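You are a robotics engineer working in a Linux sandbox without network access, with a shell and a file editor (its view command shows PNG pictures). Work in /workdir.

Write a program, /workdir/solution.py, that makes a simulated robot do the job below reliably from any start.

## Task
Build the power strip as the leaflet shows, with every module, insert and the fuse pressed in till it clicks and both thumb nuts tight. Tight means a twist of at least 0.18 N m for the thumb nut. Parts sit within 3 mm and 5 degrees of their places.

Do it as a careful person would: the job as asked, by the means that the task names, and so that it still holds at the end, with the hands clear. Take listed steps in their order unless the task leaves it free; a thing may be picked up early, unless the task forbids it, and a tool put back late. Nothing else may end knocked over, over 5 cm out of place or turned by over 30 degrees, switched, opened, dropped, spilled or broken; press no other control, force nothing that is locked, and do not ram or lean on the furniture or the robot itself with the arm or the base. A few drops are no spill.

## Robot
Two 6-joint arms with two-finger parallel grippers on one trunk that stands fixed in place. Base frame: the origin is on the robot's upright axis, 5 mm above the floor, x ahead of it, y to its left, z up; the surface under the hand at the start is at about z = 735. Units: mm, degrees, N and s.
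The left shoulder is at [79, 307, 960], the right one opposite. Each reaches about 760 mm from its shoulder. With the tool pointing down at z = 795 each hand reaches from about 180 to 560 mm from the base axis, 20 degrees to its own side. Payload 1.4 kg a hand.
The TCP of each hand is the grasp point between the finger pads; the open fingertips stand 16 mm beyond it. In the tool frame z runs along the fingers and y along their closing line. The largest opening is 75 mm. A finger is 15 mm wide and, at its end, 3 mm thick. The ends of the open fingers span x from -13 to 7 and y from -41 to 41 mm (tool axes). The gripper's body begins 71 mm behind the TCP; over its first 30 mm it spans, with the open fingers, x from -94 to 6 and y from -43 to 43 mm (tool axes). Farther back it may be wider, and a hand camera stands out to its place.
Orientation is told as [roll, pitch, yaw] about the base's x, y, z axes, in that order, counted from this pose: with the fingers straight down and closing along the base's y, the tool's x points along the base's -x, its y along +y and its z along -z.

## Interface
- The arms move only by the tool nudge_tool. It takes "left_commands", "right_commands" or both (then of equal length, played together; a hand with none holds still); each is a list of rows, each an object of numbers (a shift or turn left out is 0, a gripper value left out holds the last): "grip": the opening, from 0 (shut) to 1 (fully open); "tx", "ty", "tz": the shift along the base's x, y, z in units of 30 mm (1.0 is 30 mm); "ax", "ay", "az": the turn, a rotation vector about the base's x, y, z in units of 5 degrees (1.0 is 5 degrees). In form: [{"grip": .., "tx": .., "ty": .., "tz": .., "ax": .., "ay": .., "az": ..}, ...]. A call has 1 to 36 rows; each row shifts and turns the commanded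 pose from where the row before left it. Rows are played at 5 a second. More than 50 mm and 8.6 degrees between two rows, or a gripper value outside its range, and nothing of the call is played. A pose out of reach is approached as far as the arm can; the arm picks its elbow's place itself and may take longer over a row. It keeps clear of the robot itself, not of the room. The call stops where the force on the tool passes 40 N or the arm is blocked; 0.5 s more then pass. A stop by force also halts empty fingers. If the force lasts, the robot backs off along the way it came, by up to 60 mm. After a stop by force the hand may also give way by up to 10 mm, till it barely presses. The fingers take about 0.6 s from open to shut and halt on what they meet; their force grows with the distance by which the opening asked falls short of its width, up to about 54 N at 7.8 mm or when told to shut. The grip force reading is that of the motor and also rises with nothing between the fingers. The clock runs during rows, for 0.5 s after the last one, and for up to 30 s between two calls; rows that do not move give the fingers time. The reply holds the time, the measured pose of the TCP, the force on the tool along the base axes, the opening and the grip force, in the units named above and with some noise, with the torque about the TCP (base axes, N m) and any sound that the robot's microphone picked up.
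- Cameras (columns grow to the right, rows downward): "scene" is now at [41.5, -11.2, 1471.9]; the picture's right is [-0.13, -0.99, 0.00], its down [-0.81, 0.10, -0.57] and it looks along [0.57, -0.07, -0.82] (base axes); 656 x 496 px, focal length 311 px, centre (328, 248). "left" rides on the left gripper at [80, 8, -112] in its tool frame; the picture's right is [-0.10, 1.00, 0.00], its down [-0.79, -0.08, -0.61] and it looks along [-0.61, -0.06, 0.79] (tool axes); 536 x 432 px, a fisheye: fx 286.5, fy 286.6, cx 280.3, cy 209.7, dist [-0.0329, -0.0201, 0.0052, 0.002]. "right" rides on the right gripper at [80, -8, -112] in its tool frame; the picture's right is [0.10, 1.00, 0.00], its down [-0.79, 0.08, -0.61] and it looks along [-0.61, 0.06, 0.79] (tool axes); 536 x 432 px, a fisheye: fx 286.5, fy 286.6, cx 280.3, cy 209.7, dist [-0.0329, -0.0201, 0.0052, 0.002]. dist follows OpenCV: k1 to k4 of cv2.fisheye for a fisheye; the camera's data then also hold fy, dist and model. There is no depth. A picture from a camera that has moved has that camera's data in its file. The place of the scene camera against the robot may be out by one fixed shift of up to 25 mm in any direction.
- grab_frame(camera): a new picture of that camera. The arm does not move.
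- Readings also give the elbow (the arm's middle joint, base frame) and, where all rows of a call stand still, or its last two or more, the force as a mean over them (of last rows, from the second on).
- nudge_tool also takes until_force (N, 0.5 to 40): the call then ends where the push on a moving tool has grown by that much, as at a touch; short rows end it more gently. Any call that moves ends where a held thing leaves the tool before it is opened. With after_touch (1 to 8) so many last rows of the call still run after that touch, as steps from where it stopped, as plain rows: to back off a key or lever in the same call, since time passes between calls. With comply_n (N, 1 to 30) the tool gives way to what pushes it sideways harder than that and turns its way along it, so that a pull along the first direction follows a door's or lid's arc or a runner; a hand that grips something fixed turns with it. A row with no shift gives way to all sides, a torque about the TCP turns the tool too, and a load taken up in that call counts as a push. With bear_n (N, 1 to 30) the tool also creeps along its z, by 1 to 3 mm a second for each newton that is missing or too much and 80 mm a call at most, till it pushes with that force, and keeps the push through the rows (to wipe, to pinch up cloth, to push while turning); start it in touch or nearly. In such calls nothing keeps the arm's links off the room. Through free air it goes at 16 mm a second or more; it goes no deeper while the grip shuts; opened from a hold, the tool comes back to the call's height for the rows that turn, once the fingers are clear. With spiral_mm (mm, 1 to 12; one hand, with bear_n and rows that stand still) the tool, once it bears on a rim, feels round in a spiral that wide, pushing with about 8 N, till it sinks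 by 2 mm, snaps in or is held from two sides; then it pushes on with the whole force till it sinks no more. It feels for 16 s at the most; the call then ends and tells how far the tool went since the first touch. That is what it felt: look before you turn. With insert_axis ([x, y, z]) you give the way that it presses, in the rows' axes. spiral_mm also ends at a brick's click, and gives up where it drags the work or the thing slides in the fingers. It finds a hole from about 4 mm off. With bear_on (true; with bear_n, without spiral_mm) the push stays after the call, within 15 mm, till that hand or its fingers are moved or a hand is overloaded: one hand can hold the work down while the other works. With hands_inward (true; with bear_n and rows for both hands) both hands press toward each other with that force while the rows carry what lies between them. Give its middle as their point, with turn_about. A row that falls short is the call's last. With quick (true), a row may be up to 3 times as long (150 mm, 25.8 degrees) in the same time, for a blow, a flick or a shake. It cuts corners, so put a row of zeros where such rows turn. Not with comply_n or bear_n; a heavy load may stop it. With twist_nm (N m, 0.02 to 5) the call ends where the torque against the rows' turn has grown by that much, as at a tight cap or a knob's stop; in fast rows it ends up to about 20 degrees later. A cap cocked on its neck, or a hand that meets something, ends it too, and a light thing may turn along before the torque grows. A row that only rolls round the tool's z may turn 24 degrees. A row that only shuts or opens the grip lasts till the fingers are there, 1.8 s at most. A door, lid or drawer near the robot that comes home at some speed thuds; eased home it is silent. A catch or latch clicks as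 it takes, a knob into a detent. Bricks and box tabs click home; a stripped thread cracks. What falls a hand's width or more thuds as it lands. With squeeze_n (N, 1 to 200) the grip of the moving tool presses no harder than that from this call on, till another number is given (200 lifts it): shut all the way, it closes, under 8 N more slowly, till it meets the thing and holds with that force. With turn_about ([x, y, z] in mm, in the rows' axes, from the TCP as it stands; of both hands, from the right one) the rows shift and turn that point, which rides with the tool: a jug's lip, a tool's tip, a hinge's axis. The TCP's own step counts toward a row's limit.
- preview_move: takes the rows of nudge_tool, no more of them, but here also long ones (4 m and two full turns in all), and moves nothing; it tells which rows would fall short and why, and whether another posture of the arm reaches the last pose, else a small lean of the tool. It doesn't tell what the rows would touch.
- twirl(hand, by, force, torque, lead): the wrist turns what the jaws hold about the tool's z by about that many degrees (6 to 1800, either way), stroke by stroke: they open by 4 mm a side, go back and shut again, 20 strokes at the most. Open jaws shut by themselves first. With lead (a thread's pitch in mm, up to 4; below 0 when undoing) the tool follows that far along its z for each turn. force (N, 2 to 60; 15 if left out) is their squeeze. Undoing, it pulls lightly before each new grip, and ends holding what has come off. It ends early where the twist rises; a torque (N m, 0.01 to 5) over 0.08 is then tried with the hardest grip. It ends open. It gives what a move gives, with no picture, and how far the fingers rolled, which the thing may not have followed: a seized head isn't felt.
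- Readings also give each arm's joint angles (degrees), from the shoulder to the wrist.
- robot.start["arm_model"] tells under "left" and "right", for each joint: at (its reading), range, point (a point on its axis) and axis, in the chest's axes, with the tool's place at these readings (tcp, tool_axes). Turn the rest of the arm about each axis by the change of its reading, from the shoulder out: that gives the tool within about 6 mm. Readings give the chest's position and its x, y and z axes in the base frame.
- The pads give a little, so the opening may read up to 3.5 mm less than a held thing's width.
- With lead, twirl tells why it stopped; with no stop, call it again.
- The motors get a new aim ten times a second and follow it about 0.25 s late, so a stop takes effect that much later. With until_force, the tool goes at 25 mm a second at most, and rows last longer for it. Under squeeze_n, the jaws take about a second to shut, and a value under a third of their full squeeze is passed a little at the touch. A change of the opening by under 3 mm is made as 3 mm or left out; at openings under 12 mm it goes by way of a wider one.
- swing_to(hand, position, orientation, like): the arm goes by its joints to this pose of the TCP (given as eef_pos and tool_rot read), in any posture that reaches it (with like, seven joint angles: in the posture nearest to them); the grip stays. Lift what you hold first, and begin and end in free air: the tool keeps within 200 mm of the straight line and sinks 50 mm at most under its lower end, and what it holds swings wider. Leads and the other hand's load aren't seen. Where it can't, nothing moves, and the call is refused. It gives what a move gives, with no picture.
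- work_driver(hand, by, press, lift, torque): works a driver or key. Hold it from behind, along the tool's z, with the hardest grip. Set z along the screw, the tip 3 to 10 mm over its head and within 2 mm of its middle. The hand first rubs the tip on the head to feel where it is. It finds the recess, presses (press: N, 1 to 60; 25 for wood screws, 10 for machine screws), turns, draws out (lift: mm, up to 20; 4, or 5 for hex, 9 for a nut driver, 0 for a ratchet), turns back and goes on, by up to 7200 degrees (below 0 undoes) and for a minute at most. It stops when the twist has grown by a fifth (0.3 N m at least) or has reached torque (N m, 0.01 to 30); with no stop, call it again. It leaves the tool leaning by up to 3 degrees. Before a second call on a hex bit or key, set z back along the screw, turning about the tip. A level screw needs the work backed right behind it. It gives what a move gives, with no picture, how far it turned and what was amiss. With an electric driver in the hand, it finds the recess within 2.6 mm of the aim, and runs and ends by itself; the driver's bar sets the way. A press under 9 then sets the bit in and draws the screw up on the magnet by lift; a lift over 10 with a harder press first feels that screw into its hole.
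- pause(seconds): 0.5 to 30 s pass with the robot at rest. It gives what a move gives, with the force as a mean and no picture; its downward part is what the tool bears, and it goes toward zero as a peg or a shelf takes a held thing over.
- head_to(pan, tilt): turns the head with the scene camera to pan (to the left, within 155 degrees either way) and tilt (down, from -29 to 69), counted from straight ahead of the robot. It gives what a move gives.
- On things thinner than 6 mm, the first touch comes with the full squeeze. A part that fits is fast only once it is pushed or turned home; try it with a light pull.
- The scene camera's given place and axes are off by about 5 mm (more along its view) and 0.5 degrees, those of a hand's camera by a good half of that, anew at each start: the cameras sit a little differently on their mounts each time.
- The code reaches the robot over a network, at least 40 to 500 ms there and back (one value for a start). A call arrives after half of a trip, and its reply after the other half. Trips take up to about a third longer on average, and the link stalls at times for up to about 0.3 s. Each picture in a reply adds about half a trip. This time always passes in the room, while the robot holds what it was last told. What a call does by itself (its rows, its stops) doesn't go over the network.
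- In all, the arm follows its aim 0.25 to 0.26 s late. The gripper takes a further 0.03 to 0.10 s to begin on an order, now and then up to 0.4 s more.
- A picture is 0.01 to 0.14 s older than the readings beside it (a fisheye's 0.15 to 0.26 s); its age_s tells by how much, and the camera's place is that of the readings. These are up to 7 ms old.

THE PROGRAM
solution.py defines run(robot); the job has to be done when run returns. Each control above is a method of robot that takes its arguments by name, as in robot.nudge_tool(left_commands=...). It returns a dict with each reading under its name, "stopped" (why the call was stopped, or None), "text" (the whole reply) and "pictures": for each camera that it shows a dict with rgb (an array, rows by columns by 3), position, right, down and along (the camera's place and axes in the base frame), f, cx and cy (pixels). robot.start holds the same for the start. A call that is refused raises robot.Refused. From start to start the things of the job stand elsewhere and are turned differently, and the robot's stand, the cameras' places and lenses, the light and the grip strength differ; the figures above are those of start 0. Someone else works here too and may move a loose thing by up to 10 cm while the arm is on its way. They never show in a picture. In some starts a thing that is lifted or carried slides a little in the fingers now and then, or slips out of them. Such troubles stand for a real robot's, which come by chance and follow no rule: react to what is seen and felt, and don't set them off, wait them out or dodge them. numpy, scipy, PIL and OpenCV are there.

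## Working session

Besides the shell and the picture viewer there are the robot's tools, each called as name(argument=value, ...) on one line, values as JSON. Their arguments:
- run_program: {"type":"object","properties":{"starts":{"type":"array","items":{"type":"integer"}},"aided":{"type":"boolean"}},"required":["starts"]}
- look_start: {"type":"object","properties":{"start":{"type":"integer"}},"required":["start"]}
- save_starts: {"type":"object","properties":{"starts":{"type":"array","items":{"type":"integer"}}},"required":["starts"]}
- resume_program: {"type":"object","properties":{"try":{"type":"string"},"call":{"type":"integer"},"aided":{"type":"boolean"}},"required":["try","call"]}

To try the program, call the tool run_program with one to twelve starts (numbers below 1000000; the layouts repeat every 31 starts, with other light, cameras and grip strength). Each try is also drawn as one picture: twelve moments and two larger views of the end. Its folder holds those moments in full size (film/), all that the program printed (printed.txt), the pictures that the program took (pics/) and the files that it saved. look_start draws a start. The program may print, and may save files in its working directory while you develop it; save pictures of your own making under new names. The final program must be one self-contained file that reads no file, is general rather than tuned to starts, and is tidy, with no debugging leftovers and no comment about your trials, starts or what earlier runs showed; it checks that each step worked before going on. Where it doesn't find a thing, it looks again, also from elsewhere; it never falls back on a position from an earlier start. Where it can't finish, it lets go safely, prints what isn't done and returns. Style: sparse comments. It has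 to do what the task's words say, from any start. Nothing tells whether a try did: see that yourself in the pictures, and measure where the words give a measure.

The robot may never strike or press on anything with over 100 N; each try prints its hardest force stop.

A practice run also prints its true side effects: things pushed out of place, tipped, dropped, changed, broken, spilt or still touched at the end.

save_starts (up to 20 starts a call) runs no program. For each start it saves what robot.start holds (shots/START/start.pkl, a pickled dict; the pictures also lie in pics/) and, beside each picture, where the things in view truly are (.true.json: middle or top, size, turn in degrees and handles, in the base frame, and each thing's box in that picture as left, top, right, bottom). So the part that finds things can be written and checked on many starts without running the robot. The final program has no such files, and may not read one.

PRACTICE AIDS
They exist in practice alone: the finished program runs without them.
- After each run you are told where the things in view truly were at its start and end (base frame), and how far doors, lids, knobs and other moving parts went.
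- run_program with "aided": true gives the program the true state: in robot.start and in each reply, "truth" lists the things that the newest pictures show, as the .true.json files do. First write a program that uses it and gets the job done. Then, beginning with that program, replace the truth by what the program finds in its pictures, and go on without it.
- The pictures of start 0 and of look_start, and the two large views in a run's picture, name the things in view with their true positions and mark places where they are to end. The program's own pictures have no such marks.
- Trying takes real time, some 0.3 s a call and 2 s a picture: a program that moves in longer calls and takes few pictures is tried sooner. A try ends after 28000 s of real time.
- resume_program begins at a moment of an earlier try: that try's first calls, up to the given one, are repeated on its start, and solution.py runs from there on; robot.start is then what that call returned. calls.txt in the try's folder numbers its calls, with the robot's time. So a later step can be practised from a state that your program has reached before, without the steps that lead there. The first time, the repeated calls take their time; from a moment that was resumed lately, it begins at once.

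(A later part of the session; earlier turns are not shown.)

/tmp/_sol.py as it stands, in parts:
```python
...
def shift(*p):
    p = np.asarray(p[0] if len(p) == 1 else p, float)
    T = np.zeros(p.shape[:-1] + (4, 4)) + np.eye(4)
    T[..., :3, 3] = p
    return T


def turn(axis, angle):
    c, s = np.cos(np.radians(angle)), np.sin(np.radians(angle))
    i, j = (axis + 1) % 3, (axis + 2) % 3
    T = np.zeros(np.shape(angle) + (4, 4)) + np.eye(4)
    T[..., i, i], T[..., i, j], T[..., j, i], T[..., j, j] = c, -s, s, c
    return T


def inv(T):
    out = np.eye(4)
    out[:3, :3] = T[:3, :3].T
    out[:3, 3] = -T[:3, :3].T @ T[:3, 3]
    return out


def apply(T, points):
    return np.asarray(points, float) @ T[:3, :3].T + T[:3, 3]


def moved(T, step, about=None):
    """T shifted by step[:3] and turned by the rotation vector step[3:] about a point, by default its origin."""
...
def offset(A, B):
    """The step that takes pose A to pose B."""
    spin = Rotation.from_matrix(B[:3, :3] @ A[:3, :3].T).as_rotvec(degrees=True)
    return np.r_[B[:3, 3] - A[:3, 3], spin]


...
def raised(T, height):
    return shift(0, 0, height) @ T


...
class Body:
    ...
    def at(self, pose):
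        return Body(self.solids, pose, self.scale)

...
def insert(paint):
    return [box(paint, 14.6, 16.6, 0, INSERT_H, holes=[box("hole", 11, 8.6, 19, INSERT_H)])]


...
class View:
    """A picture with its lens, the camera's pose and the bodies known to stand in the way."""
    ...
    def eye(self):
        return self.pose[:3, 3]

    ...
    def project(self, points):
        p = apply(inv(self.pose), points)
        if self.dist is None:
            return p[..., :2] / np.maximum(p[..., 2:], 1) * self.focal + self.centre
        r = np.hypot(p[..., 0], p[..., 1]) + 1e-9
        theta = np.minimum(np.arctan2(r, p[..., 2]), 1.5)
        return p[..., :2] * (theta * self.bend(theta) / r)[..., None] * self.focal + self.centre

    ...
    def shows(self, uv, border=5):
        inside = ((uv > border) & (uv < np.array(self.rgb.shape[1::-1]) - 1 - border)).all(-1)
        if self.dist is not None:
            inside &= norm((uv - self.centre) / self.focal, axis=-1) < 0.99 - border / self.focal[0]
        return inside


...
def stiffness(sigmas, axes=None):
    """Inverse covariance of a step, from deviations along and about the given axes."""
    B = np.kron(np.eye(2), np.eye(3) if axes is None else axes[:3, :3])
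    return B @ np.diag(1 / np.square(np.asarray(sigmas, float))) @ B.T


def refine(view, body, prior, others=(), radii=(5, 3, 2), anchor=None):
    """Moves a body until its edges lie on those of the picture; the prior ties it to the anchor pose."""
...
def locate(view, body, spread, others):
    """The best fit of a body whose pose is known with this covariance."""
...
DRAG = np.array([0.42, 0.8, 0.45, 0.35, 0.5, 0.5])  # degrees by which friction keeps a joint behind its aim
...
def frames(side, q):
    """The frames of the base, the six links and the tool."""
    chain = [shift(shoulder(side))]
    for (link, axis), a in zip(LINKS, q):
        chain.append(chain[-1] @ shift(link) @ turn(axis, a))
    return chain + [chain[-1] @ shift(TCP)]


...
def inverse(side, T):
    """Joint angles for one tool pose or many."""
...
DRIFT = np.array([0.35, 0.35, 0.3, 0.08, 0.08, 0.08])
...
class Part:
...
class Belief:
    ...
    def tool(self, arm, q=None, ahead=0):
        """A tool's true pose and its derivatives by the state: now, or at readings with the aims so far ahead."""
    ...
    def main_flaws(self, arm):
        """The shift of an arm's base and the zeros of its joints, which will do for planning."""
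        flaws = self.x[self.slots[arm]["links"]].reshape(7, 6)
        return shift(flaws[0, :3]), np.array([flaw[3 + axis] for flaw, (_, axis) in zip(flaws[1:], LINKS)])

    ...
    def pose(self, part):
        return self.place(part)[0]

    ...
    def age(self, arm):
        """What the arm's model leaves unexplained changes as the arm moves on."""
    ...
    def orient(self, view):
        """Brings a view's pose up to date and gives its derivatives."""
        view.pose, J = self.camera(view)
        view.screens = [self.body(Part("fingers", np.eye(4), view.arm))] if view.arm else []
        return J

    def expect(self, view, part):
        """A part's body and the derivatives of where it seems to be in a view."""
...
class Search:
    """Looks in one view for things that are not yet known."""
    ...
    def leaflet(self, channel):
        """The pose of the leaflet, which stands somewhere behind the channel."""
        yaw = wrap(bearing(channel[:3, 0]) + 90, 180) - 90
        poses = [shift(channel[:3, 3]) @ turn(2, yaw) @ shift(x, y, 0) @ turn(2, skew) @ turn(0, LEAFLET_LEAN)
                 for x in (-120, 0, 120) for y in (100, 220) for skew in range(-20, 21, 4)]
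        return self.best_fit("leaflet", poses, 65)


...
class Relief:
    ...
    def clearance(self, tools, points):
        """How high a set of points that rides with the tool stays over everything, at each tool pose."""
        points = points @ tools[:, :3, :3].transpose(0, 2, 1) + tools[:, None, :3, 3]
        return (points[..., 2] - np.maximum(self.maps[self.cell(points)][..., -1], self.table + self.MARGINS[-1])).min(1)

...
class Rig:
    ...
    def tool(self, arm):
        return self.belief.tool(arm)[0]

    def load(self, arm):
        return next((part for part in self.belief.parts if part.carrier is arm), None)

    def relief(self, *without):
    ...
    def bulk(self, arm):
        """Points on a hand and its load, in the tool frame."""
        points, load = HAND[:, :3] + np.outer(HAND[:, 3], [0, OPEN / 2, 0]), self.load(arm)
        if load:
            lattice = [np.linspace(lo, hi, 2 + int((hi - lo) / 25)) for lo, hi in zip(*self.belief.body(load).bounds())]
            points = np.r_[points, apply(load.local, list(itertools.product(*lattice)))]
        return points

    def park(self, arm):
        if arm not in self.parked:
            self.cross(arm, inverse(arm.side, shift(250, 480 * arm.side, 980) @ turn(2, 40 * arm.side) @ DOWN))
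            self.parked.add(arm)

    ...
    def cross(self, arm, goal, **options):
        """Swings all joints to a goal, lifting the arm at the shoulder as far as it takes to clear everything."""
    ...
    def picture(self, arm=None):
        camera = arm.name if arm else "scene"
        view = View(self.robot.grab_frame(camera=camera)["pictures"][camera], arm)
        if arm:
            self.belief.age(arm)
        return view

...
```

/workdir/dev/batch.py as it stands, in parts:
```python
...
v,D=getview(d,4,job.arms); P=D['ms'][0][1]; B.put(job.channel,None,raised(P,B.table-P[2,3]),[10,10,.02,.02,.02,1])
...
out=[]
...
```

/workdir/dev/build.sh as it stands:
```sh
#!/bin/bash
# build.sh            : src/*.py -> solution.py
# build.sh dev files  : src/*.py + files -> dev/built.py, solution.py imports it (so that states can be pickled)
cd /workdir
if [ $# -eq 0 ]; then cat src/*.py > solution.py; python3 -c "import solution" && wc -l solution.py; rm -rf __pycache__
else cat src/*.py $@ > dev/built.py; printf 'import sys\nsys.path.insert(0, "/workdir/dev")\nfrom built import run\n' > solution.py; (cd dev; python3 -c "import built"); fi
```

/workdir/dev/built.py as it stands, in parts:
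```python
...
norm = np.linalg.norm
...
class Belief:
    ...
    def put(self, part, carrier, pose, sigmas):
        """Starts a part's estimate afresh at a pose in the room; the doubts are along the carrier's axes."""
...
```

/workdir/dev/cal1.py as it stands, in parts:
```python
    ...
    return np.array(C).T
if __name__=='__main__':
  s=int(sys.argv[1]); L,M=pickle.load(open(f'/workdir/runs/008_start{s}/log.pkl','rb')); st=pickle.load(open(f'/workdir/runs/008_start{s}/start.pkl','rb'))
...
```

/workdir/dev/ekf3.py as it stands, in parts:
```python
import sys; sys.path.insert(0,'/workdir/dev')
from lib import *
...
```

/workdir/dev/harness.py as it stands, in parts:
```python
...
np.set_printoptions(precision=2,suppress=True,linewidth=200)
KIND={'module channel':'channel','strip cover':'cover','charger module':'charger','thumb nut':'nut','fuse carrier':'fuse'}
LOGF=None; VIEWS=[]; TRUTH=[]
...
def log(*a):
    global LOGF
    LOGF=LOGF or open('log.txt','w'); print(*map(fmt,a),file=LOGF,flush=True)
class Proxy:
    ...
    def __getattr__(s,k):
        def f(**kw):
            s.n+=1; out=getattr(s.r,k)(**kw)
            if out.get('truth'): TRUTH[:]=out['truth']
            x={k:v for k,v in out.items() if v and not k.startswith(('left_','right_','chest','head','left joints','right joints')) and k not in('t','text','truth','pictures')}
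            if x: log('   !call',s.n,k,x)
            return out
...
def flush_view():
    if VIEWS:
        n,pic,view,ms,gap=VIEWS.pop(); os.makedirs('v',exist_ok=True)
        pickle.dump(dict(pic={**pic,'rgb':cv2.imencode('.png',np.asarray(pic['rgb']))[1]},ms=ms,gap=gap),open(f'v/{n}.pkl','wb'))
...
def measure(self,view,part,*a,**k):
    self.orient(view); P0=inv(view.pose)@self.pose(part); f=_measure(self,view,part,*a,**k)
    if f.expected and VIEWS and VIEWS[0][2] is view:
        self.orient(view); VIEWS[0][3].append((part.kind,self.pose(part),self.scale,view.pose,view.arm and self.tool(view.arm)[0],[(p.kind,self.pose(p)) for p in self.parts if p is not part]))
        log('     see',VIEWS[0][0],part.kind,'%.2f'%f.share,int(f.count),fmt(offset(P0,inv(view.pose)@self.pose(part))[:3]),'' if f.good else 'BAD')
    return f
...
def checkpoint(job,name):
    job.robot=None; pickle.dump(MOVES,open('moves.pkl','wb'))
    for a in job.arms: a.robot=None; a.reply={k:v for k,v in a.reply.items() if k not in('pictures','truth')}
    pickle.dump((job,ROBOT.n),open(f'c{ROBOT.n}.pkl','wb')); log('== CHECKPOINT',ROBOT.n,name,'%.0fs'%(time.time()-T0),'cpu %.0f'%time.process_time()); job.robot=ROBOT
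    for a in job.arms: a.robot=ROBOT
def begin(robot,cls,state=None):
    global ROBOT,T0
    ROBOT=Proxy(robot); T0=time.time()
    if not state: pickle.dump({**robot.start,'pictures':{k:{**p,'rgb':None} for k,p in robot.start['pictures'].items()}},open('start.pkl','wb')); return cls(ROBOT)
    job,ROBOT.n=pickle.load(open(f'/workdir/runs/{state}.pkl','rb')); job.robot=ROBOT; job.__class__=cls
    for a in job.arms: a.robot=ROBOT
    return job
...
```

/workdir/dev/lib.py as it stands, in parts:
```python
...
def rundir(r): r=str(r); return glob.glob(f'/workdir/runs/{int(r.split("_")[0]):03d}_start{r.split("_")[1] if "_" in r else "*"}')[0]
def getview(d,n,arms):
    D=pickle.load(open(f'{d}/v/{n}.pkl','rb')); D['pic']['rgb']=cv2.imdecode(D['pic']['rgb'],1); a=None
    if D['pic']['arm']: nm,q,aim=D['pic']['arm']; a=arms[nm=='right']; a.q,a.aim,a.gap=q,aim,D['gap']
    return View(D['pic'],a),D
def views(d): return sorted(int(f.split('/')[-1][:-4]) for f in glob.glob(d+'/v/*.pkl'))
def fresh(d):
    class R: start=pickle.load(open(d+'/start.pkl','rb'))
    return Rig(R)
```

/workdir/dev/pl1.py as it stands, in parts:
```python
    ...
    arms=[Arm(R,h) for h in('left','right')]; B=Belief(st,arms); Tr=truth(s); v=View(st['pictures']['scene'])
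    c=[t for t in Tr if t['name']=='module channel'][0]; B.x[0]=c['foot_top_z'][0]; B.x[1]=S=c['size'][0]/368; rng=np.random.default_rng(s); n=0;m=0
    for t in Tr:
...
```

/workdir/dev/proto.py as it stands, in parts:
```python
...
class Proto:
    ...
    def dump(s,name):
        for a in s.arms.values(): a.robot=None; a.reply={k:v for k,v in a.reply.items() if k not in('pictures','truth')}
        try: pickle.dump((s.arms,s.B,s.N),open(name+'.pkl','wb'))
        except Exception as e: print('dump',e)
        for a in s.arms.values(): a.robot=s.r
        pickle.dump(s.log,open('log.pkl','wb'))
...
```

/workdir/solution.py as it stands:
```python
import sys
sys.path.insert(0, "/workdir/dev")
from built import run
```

```bash
cd /workdir && export OMP_NUM_THREADS=1 && head -n -8 dev/batch.py > /tmp/b0.py && cp /tmp/b0.py dev/batch.py && cat /tmp/b0.py - > /tmp/b1.py <<'E'
print('=====')
TC=B.pose(ch).copy(); TC[:3,3]=[435,-65,733.4]; out=[]
for (n,nm,q,aim,rel,info),r in zip(obs,R):
    a=job.arms[nm=='right']; a.q,a.aim=q,aim; v.arm=a; body,H=B.expect(v,ch); Hd=H[:,B.slots[a]['drift']]
    C=np.diag(np.array([3,3,3,.15,.15,.5])**2); dr=C@Hd.T@np.linalg.solve(np.linalg.inv(info)+Hd@C@Hd.T,r[4])
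    T=TC@inv(B.pose(ch))@moved(B.tool(a)[0],dr); Tr=frames(a.side,q)[-1]
    out.append((nm[0],q[2].round(),n,round(r[2]),q.round(0).astype(int),(inverse(a.side,T)-q).round(1),offset(Tr,T)[:3].round(1)))
out.sort(key=lambda o:o[:2])
for s in 'lr':
    O=[o for o in out if o[0]==s]
    for o in O[:12]+O[12::4]: print(o[0],*o[2:])
E
python3 /tmp/b1.py | sed -n '/=====/,$p'
```

```text
=====
l 106 38 [-46  58  36  84 -31 -73] [ 0.  -5.7 10.4 -7.6  2.2  1.1] [-5.  -3.4 -1. ]
l 9 110 [-27  57  40  79  20 -46] [ 0.5 -5.   8.9 -6.9  1.9  1.9] [-0.6  0.3  3.6]
l 20 155 [-30  62  41  79  -2 -61] [ 0.4 -5.   9.2 -7.5  2.   1.7] [-0.1 -1.7  1.1]
l 11 3 [-33  54  46  72  18  -4] [ 0.1 -4.9  8.6 -6.7  1.9  1.5] [-3.  -2.   2.4]
l 16 3 [-47  56  47  83 -12  72] [-0.3 -4.4  7.8 -6.5  2.2  0.9] [-5.7 -6.3 -3.3]
l 38 8 [-35  59  48  77 -12  84] [ 0.  -4.8  8.7 -7.   2.2  1.3] [-3.8 -4.4 -2.3]
l 100 4 [-48  57  49  85 -30 -91] [-0.3 -3.9  6.9 -5.9  2.3  0.8] [-6.7 -6.1 -2.5]
l 142 4 [-24  53  50  81  17 -20] [ 0.1 -4.7  8.  -6.6  1.9  1.8] [-2.6 -2.4  0.9]
l 101 6 [-49  49  54  62 -28 -56] [-0.4 -3.9  6.7 -5.5  2.   1.2] [-7.5 -4.8  1.6]
l 18 2 [-50  54  57  68 -22  10] [-0.3 -3.7  6.6 -5.7  2.1  1. ] [-6.1 -4.3 -2.9]
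l 126 6 [-19  52  59  83   0 -45] [ 0.2 -3.6  5.8 -5.7  2.1  1.9] [-0.2 -3.6 -0.5]
l 143 3 [-42  41  60  72  -7 -63] [-0.2 -3.8  5.9 -5.1  2.1  1.3] [-6.5 -4.3  3.2]
l 144 3 [-44  42  60  73  -7 -65] [-0.3 -3.7  5.8 -5.   2.   1.2] [-6.8 -4.7  3.3]
l 112 1 [-41  39  63  80   7  13] [-0.2 -3.6  5.5 -5.2  1.8  1. ] [-3.4 -5.  -0.5]
l 125 1 [-48  40  72  52   3  58] [-0.3 -3.2  5.1 -4.8  1.8  1.2] [-5.  -5.   3.3]
l 141 1 [-52  36  74  75   7  61] [-0.5 -3.   4.6 -4.9  1.8  0.8] [-5.5 -7.2 -1.8]
l 137 1 [-51  37  77  57   3  36] [-0.4 -3.   4.5 -4.6  1.7  0.9] [-5.4 -5.8  1.4]
l 128 2 [-44  29  84  51 -35 -50] [-0.4 -3.   4.1 -3.8  2.1  1.2] [-6.8 -4.6  1.8]
l 123 1 [-33  28  91  66  -2  26] [-0.2 -3.   3.7 -4.1  2.2  1.4] [-2.4 -6.1 -1. ]
l 139 2 [-29  33  92  61   8  50] [ 0.2 -2.9  4.  -4.5  1.9  1.5] [-0.3 -4.1 -0.5]
l 108 2 [-31  16 100  43 -35 -43] [-0.3 -3.3  3.4 -3.3  2.3  1.5] [-5.4 -5.4  4. ]
l 132 2 [-25  11 110  29   3  -9] [ 0.4 -3.1  3.  -3.   2.4  2. ] [-2.9 -1.6  8.1]
r 25 295 [32 50 45 81 -1 18] [-0.6  4.6 -7.7  8.4  1.8 -1.4] [ -4.9 -15.3  -0.9]
r 31 48 [ 30  47  62  73   4 -28] [-0.3  5.1 -8.1  8.3  1.8 -1.8] [  0.1 -10.    2.5]
r 169 45 [18 44 64 73 -4  6] [-0.3  4.8 -7.7  8.   1.7 -1.4] [-2.7 -9.6  1.3]
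r 181 3 [34 47 65 68 23 70] [-0.9  5.4 -8.5  8.2  1.7 -2.2] [  2.1 -13.6  -1.9]
r 168 11 [17 43 67 71 -5  4] [ 0.1  5.  -7.9  8.   1.8 -1.4] [-2.2 -6.3  1. ]
r 178 6 [ 31  44  67  75 -13 -68] [-0.5  5.4 -8.4  8.4  2.  -2. ] [ 2.5 -9.8 -0.4]
r 23 2 [ 12  39  68  71 -23  29] [-0.   5.2 -8.   7.9  1.8 -1.3] [-0.6 -5.9 -2.6]
r 164 0 [ 21  37  70  82  -8 -51] [-0.3  5.  -7.3  7.3  1.7 -1.5] [ 1.6 -7.4  2.6]
r 179 9 [ 31  42  72  74 -13 -68] [-0.8  5.5 -8.1  8.2  2.  -2.2] [  4.5 -11.3  -1. ]
r 163 1 [ 21  34  75  81  -8 -51] [-0.3  4.8 -6.8  7.   1.7 -1.5] [ 2.  -7.3  3. ]
r 177 2 [ 40  35  77  76   1 -47] [-1.1  4.8 -6.4  6.9  2.1 -2.2] [  7.3 -12.2   1.9]
r 33 5 [  1  43  78  63 -19  60] [ 0.9  5.  -7.8  7.8  1.6 -0.7] [-1.5  1.7 -2.9]
r 165 3 [ 14  38  79  74 -16 -70] [ 0.3  5.  -7.3  7.4  1.7 -1.3] [ 0.6 -3.8  1.3]
r 145 1 [ 37  32  86  51  12 -10] [-1.1  4.4 -5.8  6.8  1.7 -2.4] [  4.1 -14.2  -2.8]
r 188 2 [ 43  26  90  68   7 -61] [-1.3  4.2 -5.   6.   2.  -2.5] [  8.  -12.4   0.5]
r 149 2 [ 17  32  94  56  10 -70] [-0.2  4.5 -6.1  6.9  1.5 -1.5] [ 1.5 -5.5 -0.2]
r 187 2 [ 11  25 100  42  15  28] [ 0.1  4.2 -5.4  6.7  1.5 -1.3] [-3.5 -5.2 -3.3]
r 175 3 [  7  16 106  62 -13 -82] [ 0.8  4.  -4.7  5.4  1.5 -0.7] [-0.8 -0.3  0.1]
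r 182 1 [ 31   9 112  50 -32 -72] [-0.6  4.3 -3.9  5.6  2.1 -2.5] [  2.4 -10.1  -8.6]
r 162 3 [  -5   15  117   56  -36 -114] [ 1.5  3.5 -4.1  4.2  1.4  0.4] [ 0.   3.9 -2.6]
r 158 4 [ 32  13 122  15   1 -12] [-1.   4.6 -4.5  5.5  1.4 -2.4] [  3.8 -12.3 -12.9]
r 184 2 [ 35   4 123  38 -17 -67] [-1.3  4.4 -3.7  5.1  1.8 -2.9] [  4.5 -12.8  -8.6]
r 174 1 [ 21 -11 131  44 -13 -71] [-0.   4.5 -2.6  3.4  1.9 -1.8] [-0.5 -6.7 -8.5]
```

```bash
cd /workdir && export OMP_NUM_THREADS=1 && cat > dev/e6.py <<'E'
def run(robot):
    job=begin(robot,Fitting); B=job.belief
    try:
        for a in job.arms: job.park(a)
        job.robot.head_to(pan=0,tilt=55); v=job.picture(); Tr=list(TRUTH)
        c=[t for t in Tr if t['name']=='module channel'][0]; B.put(job.channel,None,shift(*c['centre'][:2],B.table)@turn(2,c['yaw']),[3,3,.02,.02,.02,1]); B.measure(v,job.channel,.4)
        S=Search(B,v); f=S.leaflet(B.pose(job.channel)); B.put(Part('leaflet'),None,raised(f.pose,B.table-f.pose[2,3]),[5,5,.05,.05,.05,1])
        pickle.dump(c,open('ch.pkl','wb')); rng=np.random.default_rng(0); rel=job.relief(); pts=apply(B.pose(job.channel),np.outer(np.linspace(-190,190,9),[1,0,0]))
        for a in job.arms:
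            Q=[]
            while len(Q)<40:
                q=rng.uniform([-70,0,24,-20,-35,-110],[70,85,70 if len(Q)>11 else 125,84,35,110]); T=frames(a.side,q)[-1]
                if T[2,3]<B.table+120 or rel.clearance(T[None],job.bulk(a))[0]<45: continue
                v=View({**job.robot.start['pictures'][a.name],'rgb':np.zeros((2,2,3))}); v.rgb=np.zeros((432,536,1)); v.pose=T@B.mounts[a]; uv=v.project(pts)
                if (v.shows(uv,20)&(uv[:,1]<190)).sum()>=7 and norm(pts-v.eye,axis=1).min()<340: Q.append(q)
            job.park(job.arms[a is job.arms[0]]); job.parked.discard(a)
            while Q:
                q=Q.pop(int(np.argmin([np.abs(q-a.q).max() for q in Q])))
                try: job.cross(a,q,rest=3); job.picture(a); B.orient(VIEWS[0][2])
                except Trouble as e: log(str(e))
        checkpoint(job,'end')
    except Exception: log(traceback.format_exc())
    flush_view()
E
dev/build.sh dev/harness.py dev/e6.py
```

```text
(no output)
```

run_program(starts=[2,5], aided=true)

```text
start 2: the program ran to its end; ended at 256 s after 166 calls; force stops 0; side effects: none; picture: runs/022_start2/film.png
truly, at the start (base frame, mm): module channel middle [435.0, -65.0, 763.0], turned -92.0 degrees; end block middle [237.0, -70.0, 750.0], turned -121.0 degrees; end block middle [520.0, -215.0, 750.0], turned 8.0 degrees; strip cover middle [334.0, -71.0, 745.0], turned -92.0 degrees; fuse module middle [379.0, -460.0, 753.0], turned 89.0 degrees; mains module middle [416.0, 206.0, 753.0], turned 113.0 degrees; mains module middle [381.0, -365.0, 753.0], turned -127.0 degrees; mains module middle [574.0, -387.0, 753.0], turned -44.0 degrees; charger module middle [498.0, 366.0, 753.0], turned 141.0 degrees; data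 module middle [389.0, 335.0, 753.0], turned -58.0 degrees; data insert middle [520.0, 107.0, 741.0], turned -79.0 degrees; data insert middle [601.0, 238.0, 741.0], turned 22.0 degrees; fuse carrier middle [239.0, -279.0, 742.0], turned 123.0 degrees; thumb nut middle [513.0, -74.0, 741.0], turned 145.0 degrees; thumb nut middle [250.0, -221.0, 741.0], turned -104.0 degrees; fuse block middle [287.0, -398.0, 744.0], turned -93.0 degrees
truly, at the end (base frame, mm): module channel middle [435.0, -65.0, 763.0], turned -92.0 degrees; end block middle [237.0, -70.0, 750.0], turned -121.0 degrees; end block middle [520.0, -215.0, 750.0], turned 8.0 degrees; strip cover middle [334.0, -71.0, 745.0], turned -92.0 degrees; fuse module middle [379.0, -460.0, 753.0], turned 89.0 degrees; mains module middle [416.0, 206.0, 753.0], turned 113.0 degrees; mains module middle [381.0, -365.0, 753.0], turned -127.0 degrees; mains module middle [574.0, -387.0, 753.0], turned -44.0 degrees; charger module middle [498.0, 366.0, 753.0], turned 141.0 degrees; data module middle [389.0, 335.0, 753.0], turned -58.0 degrees; data insert middle [520.0, 107.0, 741.0], turned -79.0 degrees; data insert middle [601.0, 238.0, 741.0], turned 22.0 degrees; fuse carrier middle [239.0, -279.0, 742.0], turned 123.0 degrees; thumb nut middle [513.0, -74.0, 741.0], turned 145.0 degrees; thumb nut middle [250.0, -221.0, 741.0], turned -104.0 degrees; fuse block middle [287.0, -398.0, 744.0], turned -93.0 degrees
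[ WARN:0@5.200] global loadsave.cpp:1617 imencodeWithMetadata Unsupported depth image for selected encoder is fallbacked to CV_8U.

start 5: the program ran to its end; ended at 234 s after 165 calls; force stops 0; side effects: none; picture: runs/022_start5/film.png
truly, at the start (base frame, mm): module channel middle [470.0, 6.0, 770.0], turned -106.0 degrees; end block middle [628.0, 205.0, 759.0], turned 176.0 degrees; end block middle [474.0, -218.0, 759.0], turned 55.0 degrees; strip cover middle [363.0, 28.0, 754.0], turned -108.0 degrees; fuse module middle [472.0, -301.0, 761.0], turned -18.0 degrees; mains module middle [543.0, 327.0, 761.0], turned -31.0 degrees; mains module middle [543.0, -159.0, 761.0], turned -125.0 degrees; mains module middle [380.0, -302.0, 761.0], turned -141.0 degrees; charger module middle [463.0, 306.0, 761.0], turned 86.0 degrees; data module middle [502.0, 431.0, 761.0], turned 151.0 degrees; data insert middle [390.0, 252.0, 751.0], turned 0.0 degrees; data insert middle [453.0, 232.0, 751.0], turned 56.0 degrees; fuse carrier middle [262.0, -211.0, 752.0], turned -141.0 degrees; thumb nut middle [323.0, -174.0, 752.0], turned 172.0 degrees; thumb nut middle [278.0, -44.0, 752.0], turned 167.0 degrees; fuse block middle [291.0, -310.0, 754.0], turned -103.0 degrees
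truly, at the end (base frame, mm): module channel middle [470.0, 6.0, 770.0], turned -106.0 degrees; end block middle [628.0, 205.0, 759.0], turned 176.0 degrees; end block middle [474.0, -218.0, 759.0], turned 55.0 degrees; strip cover middle [363.0, 28.0, 754.0], turned -108.0 degrees; fuse module middle [472.0, -301.0, 761.0], turned -18.0 degrees; mains module middle [543.0, 327.0, 761.0], turned -31.0 degrees; mains module middle [543.0, -159.0, 761.0], turned -125.0 degrees; mains module middle [380.0, -302.0, 761.0], turned -141.0 degrees; charger module middle [463.0, 306.0, 761.0], turned 86.0 degrees; data module middle [502.0, 431.0, 761.0], turned 151.0 degrees; data insert middle [390.0, 252.0, 751.0], turned 0.0 degrees; data insert middle [453.0, 232.0, 751.0], turned 56.0 degrees; fuse carrier middle [262.0, -211.0, 752.0], turned -141.0 degrees; thumb nut middle [323.0, -174.0, 752.0], turned 172.0 degrees; thumb nut middle [278.0, -44.0, 752.0], turned 167.0 degrees; fuse block middle [291.0, -310.0, 754.0], turned -103.0 degrees
[ WARN:0@5.126] global loadsave.cpp:1617 imencodeWithMetadata Unsupported depth image for selected encoder is fallbacked to CV_8U.
```

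```bash
cd /workdir && export OMP_NUM_THREADS=1 && cat > dev/fit22.py <<'E'
import sys,os; sys.path.insert(0,'/workdir/dev')
from lib import *
import _sol
_sol.DRIFT[:]=[4,4,3,.3,.3,.5]
s=sys.argv[1]; d=rundir('22_'+s); job=fresh(d); B=job.belief; c=pickle.load(open(d+'/ch.pkl','rb')); S=c['size'][0]/368; ns=views(d); ch=job.channel
B.x[0]=c['foot_top_z'][0]; B.x[1]=S; B.P[0,0]=.1; B.P[1,1]=1e-9
B.put(ch,None,shift(*c['centre'][:2],B.table)@turn(2,c['yaw']),[.3,.3,.02,.02,.02,.3]); obs={}
for p in range(2):
  for n in ns:
    if n in obs: continue
    v,D=getview(d,n,job.arms)
    if not v.arm: continue
    B.age(v.arm); B.measure(v,Part('fingers',np.eye(4),v.arm),.8)
    body,H=B.expect(v,ch); f=locate(v,body,H@B.P@H.T,[]); f=refine(v,body.at(f.pose),stiffness([50,50,50,10,10,10]),radii=(5,3,2,2))
    if f.share>.88 and f.count>400: obs[n]=(n,v.arm.name,v.arm.q,v.arm.aim,inv(v.pose)@f.pose,f.info*10); B.measure(v,ch,.85)
print(len(obs)); pickle.dump((list(obs.values()),[B.x[B.slots[a]['mount']] for a in job.arms]),open(f'dev/obs{s}.pkl','wb'))
E
(python3 dev/fit22.py 2 & python3 dev/fit22.py 5; wait)
cat > dev/batch.py <<'E'
import sys,os; sys.path.insert(0,'/workdir/dev')
from lib import *
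s=sys.argv[1]; d=rundir('22_'+s); job=fresh(d); B=job.belief; c=pickle.load(open(d+'/ch.pkl','rb')); S=c['size'][0]/368; ch=job.channel
B.x[0]=c['foot_top_z'][0]; B.x[1]=S; B.P[0,0]=.1; B.P[1,1]=1e-9
B.put(ch,None,shift(*c['centre'][:2],B.table)@turn(2,c['yaw']),[.3,.3,.02,.02,.02,.3])
obs,mounts=pickle.load(open(f'dev/obs{s}.pkl','rb')); v,_=getview(d,obs[0][0],job.arms)
for a,m in zip(job.arms,mounts): i=B.slots[a]['mount'].start; B.x[i:i+6]=m; B.P[i:i+3,i:i+3]=np.eye(3)*.2
x0=B.x.copy(); Pi=np.linalg.inv(B.P); tot=np.zeros(6)
for it in range(12):
    A=Pi.copy(); dx=x0-B.x; dx[ch.slots]=-tot; g=Pi@dx; R=[]
    for n,nm,q,aim,rel,info in obs:
        v.arm=job.arms[nm=='right']; v.arm.q,v.arm.aim=q,q+np.clip(aim-q,-1.3*DRAG,1.3*DRAG); body,H=B.expect(v,ch); r=offset(body.pose,v.pose@rel)
        Hd=H[:,B.slots[v.arm]['drift']].copy(); H[:,B.slots[v.arm]['drift']]=0
        W=np.linalg.inv(np.linalg.inv(info)+Hd@np.diag(DRIFT**2)@Hd.T); k=1/(1+r@W@r/6)**2 if it>2 else (.02+(q[2]>60))
        A+=k*H.T@W@H; g+=k*H.T@W@r
        C=np.diag(np.array([5,5,5,.15,.15,.7])**2); dr=C@Hd.T@np.linalg.solve(np.linalg.inv(info)+Hd@C@Hd.T,r)
        R.append((nm[0],q[2],n,r@W@r,q,aim-q,dr,moved(B.tool(v.arm)[0],dr)))
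    B.x+=np.linalg.solve(A,g); tot+=B.x[ch.slots]; ch.local=moved(ch.local,B.x[ch.slots]); B.x[ch.slots]=0
R.sort(key=lambda r:r[:2]); pickle.dump(R,open(f'/tmp/R{s}.pkl','wb'))
if __name__=='__main__':
  for r in R:
    if r[1]<75: print(r[0],'%4.0f'%r[3],r[4].round().astype(int),r[5][1:4].round(1),(turn(2,-r[4][0])[:3,:3]@r[6][:3]).round(1),r[6][5].round(1),(inverse(1 if r[0]=='l' else -1,r[7])-r[4]).round(1))
  for a in job.arms: x=B.x[B.slots[a]['links']].reshape(7,6); print(x[0],B.main_flaws(a)[1])
E
python3 dev/batch.py 2
```

```text
78
68
l 1143 [-30  62  29  70  23 -23] [ 1.1 -1.4  0.5] [ 6.7 12.3 -1.8] 1.2 [ 1.3 -5.2  9.9 -7.5  1.8  1.4]
l  294 [-24  50  34  84  11  -9] [-1.6  1.3 -0.2] [ 3.8  6.5 -2. ] 0.6 [ 0.8 -5.   8.9 -6.9  2.1  1.4]
l  502 [-32  60  35  69  19 -26] [ 0.8 -0.9  0.2] [ 4.2  8.1 -2.1] 0.7 [ 1.2 -5.   9.3 -7.3  2.   1.4]
l    1 [-69  63  38  64 -31 -44] [ 1.1 -1.1  0.2] [-0.5 -0.2  0.3] -0.0 [-0.6 -3.8  7.3 -5.4  2.1  0.4]
l   77 [-33  52  41  70  15 -44] [ 0.6 -0.2  0.2] [ 1.7  3.8 -1. ] 0.2 [ 0.3 -4.8  8.4 -6.5  1.9  1.3]
l   11 [-33  54  42  67   0   8] [-0.8 -1.   0.1] [ 0.3  1.2 -0.2] 0.1 [ 0.2 -5.   8.7 -6.5  2.1  1.2]
l   42 [-26  54  43  63  25  73] [ 1.  -0.7  0.3] [ 1.   2.3 -1.2] 0.3 [ 0.5 -5.   8.7 -6.7  1.9  1.2]
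l    9 [-16  51  43  80  25 -43] [-0.3 -0.9  0.7] [ 0.3  1.3 -1.1] 0.1 [ 0.6 -5.1  8.7 -6.6  2.   1.6]
l   39 [-25  57  44  82  32   1] [ 0.4  0.9 -0.4] [ 1.4  1.4 -1.7] 0.3 [ 0.4 -5.   8.9 -7.3  1.9  1.3]
l    5 [ 0 53 45 68 29 41] [ 0.9 -0.5  0.5] [-0.6  0.8 -0.3] 0.2 [ 1.  -5.   8.2 -5.9  2.2  2.1]
l   11 [-15  55  45  83   8   5] [ 0.7 -0.   0.1] [ 0.5  0.9 -0.9] 0.1 [ 0.6 -5.   8.6 -6.8  2.2  1.6]
l    4 [-57  49  45  64  -1 108] [-1.  -0.4  0.3] [-0.3  1.   0.2] 0.1 [-0.6 -3.8  6.7 -5.4  1.7  0.6]
l    7 [-15  48  45  61  13  44] [ 0.4 -0.  -0.2] [-1.2 -1.  -1.3] 0.1 [ 0.5 -5.4  9.  -6.5  2.2  1.5]
l    4 [-58  57  46  51 -30 -63] [-0.5 -1.2  0.8] [ 0.3 -0.4 -0.1] -0.0 [-0.7 -3.5  6.5 -5.1  1.9  0.8]
l    2 [-34  48  47  64  12 -65] [-0.9 -0.5  0.3] [-0.2  0.8 -0.3] -0.1 [-0.1 -4.6  7.8 -5.9  1.9  1.4]
l    2 [-43  51  48  59  14 -54] [ 0.9 -0.7  0.3] [-0.5 -0.1 -0.3] -0.0 [-0.4 -4.5  7.8 -6.1  1.6  1. ]
l    1 [-48  55  50  55 -12 -59] [-1.  -0.2  0.7] [ 0.3 -0.2  0.1] -0.0 [-0.5 -3.9  6.9 -5.6  1.8  0.9]
l    2 [-45  46  52  79 -29 -29] [ 1.  -0.8  0.6] [-0.5  0.2  0.2] 0.0 [-0.3 -3.8  6.1 -4.9  2.3  0.6]
l    1 [-41  51  54  58  14 -23] [-0.9 -0.9  0.1] [-0.1  0.5  0. ] -0.0 [-0.1 -4.   6.8 -5.6  1.8  1.1]
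l    4 [-27  53  54  71  26 -24] [ 0.6  0.  -0.1] [-0.2 -0.2 -0.8] -0.0 [ 0.3 -4.5  7.6 -6.4  1.9  1.4]
l    1 [-29  46  54  74 -10 -33] [ 1.  -0.8  0.5] [-0.5  0.2 -0.1] -0.1 [-0.  -4.4  6.8 -5.5  2.3  1.2]
l    3 [-57  48  55  66 -19 100] [-1.   0.6  0. ] [ 0.2 -0.7  0.4] 0.1 [-0.9 -2.9  4.9 -4.2  2.   0.4]
l    9 [ -8  53  55  81  30 -50] [ 1.2 -0.2  0.5] [ 0.2 -0.8 -1. ] -0.1 [ 0.6 -4.1  6.7 -5.9  2.   2. ]
l    1 [-44  39  59  60  -5 -47] [-0.7 -0.2  0.2] [-0.2  0.   0.3] -0.0 [-0.5 -3.5  5.2 -4.4  1.9  1. ]
l    1 [-26  36  63  50  21  71] [-1.1  0.3 -0.2] [-0.2 -0.3 -0.1] 0.0 [ 0.3 -3.7  5.3 -4.4  2.   1.3]
l    3 [-20  39  65  60  13 -17] [ 0.7 -0.5  0.1] [ 0.1 -0.4 -0.2] 0.0 [ 0.2 -3.8  5.5 -4.7  2.   1.5]
l    1 [ 5 44 67 57 35 27] [ 0.9 -0.6  0.2] [0.2 0.1 0.2] -0.1 [ 1.1 -3.2  4.5 -3.7  2.2  2.5]
l    1 [-6 42 68 57 16 21] [ 0.7 -0.7  0.4] [-0.3 -0.1  0. ] 0.0 [ 1.  -3.7  5.3 -4.5  2.3  1.9]
l    1 [-17  34  69  61  22  13] [-1.   0.   0.7] [-0.3  0.2  0.6] 0.1 [ 0.6 -3.6  4.7 -4.   1.9  1.7]
l    1 [-59  36  69  42 -24 -75] [-0.9  0.2 -0.2] [0.3 0.2 0. ] -0.0 [-0.5 -2.4  3.5 -3.4  1.8  0.8]
l    1 [-26  33  70  58  -2 -13] [ 0.4 -0.4 -0.1] [ 0.3 -0.4 -0.1] 0.0 [ 0.3 -3.4  4.6 -4.1  2.1  1.2]
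l    2 [-49  39  72  45  12 -24] [-0.9  0.1 -0.3] [ 0.5  0.4 -0.3] -0.0 [-0.2 -2.8  4.4 -4.3  1.7  1. ]
r  843 [52 65 29 73 28 73] [ 0.7 -0.1  0.3] [-10.9   4.9   2. ] -0.6 [-0.5  4.8 -8.1  9.3  1.6 -2. ]
r 1298 [38 62 29 69  1 63] [ 1.2 -1.3  0.5] [-14.7   3.    2.6] -0.6 [-0.7  2.7 -4.4  7.8  1.6 -1.8]
r  769 [  25   55   34   80  -27 -103] [ 0.9 -0.7  2.3] [-12.4   0.6   2.9] -0.3 [ -0.5   6.2 -11.5  11.2   1.9  -1.8]
r  798 [38 60 37 71 -3 43] [ 0.8 -0.2 -0.4] [-11.2   2.7   3. ] -0.5 [-0.4  4.3 -7.6  9.3  1.8 -1.8]
r  764 [-17  59  38  77 -25 -58] [ 0.7 -0.1 -0.4] [-12.1  -8.1   1.2] -0.4 [ 0.5  3.7 -6.3  8.2  1.4 -1.1]
r    1 [61 53 41 65 32 87] [-1.1 -0.1 -0.4] [-0.3 -0.3 -0.1] -0.1 [-1.7  6.1 -9.2  8.4  1.  -3.7]
r  647 [ 20  52  43  70 -29  30] [-0.1 -1.5  0.5] [-11.7  -0.1   2.4] -0.3 [-0.4  4.1 -7.   8.8  1.9 -1.7]
r  517 [32 56 43 79 -1 60] [-0.7 -0.7  0.7] [-9.1  1.9  2.1] -0.4 [-0.3  5.  -8.5  9.2  1.7 -1.9]
r  112 [49 54 46 74 11 74] [-0.7 -0.7  0.7] [-4.3  2.   0.7] -0.1 [-1.2  5.5 -8.6  8.9  1.7 -2.7]
r  154 [ -6  47  46  82 -29 -61] [-0.8  0.3  2.5] [-5.7 -2.9  0.2] -0.3 [  0.7   6.1 -10.    9.2   1.6  -1. ]
r  275 [41 55 47 76  6 46] [ 1.2 -1.   0.8] [-6.6  2.   1.6] -0.3 [-1.   5.1 -8.6  9.1  1.7 -2.2]
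r  230 [ 13  42  48  79  -3 -14] [ 0.4 -0.  -0. ] [-7.5 -1.2  1.1] -0.4 [ 0.2  5.2 -8.6  9.   1.5 -1.5]
r  150 [43 53 48 76 19 80] [-0.5 -0.7  0.5] [-4.8  1.8  1.1] -0.2 [-0.7  5.4 -8.5  8.7  1.6 -2.6]
r  206 [ -8  48  50  80 -10  -6] [ 0.3  0.6 -0.3] [-6.5 -3.1  0.5] -0.3 [ 0.7  5.2 -8.7  8.9  1.5 -0.9]
r    1 [ 47  48  52  82  11 -93] [-1.2  0.6  0.6] [-0.3  0.2 -0.2] 0.1 [-1.4  6.4 -9.8  8.9  1.8 -3. ]
r   72 [-21  51  52  76 -21 -22] [ 0.6  0.4 -0.5] [-3.9 -2.4  0.6] -0.2 [ 1.3  5.2 -8.9  8.8  1.4 -0.3]
r  122 [21 41 55 78 10 15] [ 1.  -1.1  0.9] [-5.2  0.2  0.7] -0.2 [ 0.   5.2 -8.3  8.6  1.6 -1.7]
r   70 [ 40  49  56  69 -10  24] [ 0.9 -0.7 -0. ] [-3.5  1.   1. ] -0.1 [-1.1  5.3 -8.6  9.2  2.  -2.5]
r   97 [ -3  47  58  79 -34 -85] [ 1.1 -1.   0.7] [-4.2 -1.2  0.8] -0.2 [ 0.8  5.3 -8.9  8.6  1.6 -0.9]
r    0 [43 41 58 76 -2 20] [-0.8  0.2  0.2] [-0.1  0.1  0.5] 0.0 [-1.3  6.  -9.   8.9  1.7 -2.8]
r  210 [ 16  51  58  63 -26  44] [-0.7  0.2 -0.3] [-5.8 -1.   1.5] -0.3 [-0.   5.2 -8.5  9.3  1.7 -1.8]
r    7 [ 15  37  59  82 -13 -92] [-0.9  0.4  0.3] [-1.2  0.5 -0.3] -0.0 [-0.1  6.3 -9.4  8.7  1.6 -1.6]
r    3 [ 18  35  59  75  -4 -24] [-1.5  0.7 -0.3] [-0.7 -0.1 -0.5] -0.0 [-0.3  6.3 -9.1  8.7  1.5 -1.9]
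r  210 [  8  54  61  78 -25  22] [ 0.6 -0.1  0.2] [-5.7 -1.3  1.5] -0.2 [-0.2  4.9 -8.6  8.8  1.6 -1.5]
r   49 [32 48 61 65 15 45] [-1.2  0.6 -0.2] [-2.7  0.3  0.8] -0.1 [-0.5  5.5 -8.7  8.9  1.7 -2.3]
r   18 [ 34  42  61  54 -13  56] [ 0.9 -1.2  0. ] [-1.9 -0.5  0.5] -0.1 [-0.9  5.6 -8.6  9.3  1.5 -2.6]
r    6 [ 6 34 64 71  5 -5] [-1.5  0.9 -0.9] [-0.5  0.8 -0.9] -0.1 [ 0.7  6.  -8.7  8.4  1.3 -1.3]
r    2 [35 42 64 77 15 50] [-1.3  0.8  0.1] [ 0.4  0.1 -0.1] -0.1 [-1.   6.  -9.   8.4  1.8 -2.5]
r    2 [ 51  35  64  66  22 109] [ 0.9 -0.9  0.7] [-0.4  0.2  0.1] 0.1 [-1.6  4.2 -5.5  6.5  1.3 -3.5]
r    1 [ 25  38  67  59 -23  43] [-1.1  0.5 -0.6] [-0.2 -0.4  0.1] 0.0 [-0.6  6.1 -9.   9.2  1.7 -2.3]
r    2 [  1  44  68  76 -30   5] [-1.   0.3 -0.2] [-0.5  0.1 -0. ] -0.1 [ 0.4  5.9 -9.3  8.6  1.6 -1.1]
r    6 [ 13  37  69  71  -2 -10] [ 0.5  0.4 -0.5] [ 1.  0. -0.] 0.0 [-0.1  6.1 -9.4  8.8  1.6 -1.6]
r    2 [36 36 69 74 19 22] [-1.2  0.6 -0.4] [0.5 0.2 0.3] -0.1 [-0.8  5.4 -7.7  7.7  1.5 -2.6]
[-13.03   4.9    3.2    0.16  -0.44   0.43] [ 0.02 -0.02 -0.32 -3.12  2.52  1.49]
[20.86  2.89 -4.73 -0.16 -0.67  0.24] [ 0.01 -0.11 -0.31  5.62  1.21 -1.51]
```

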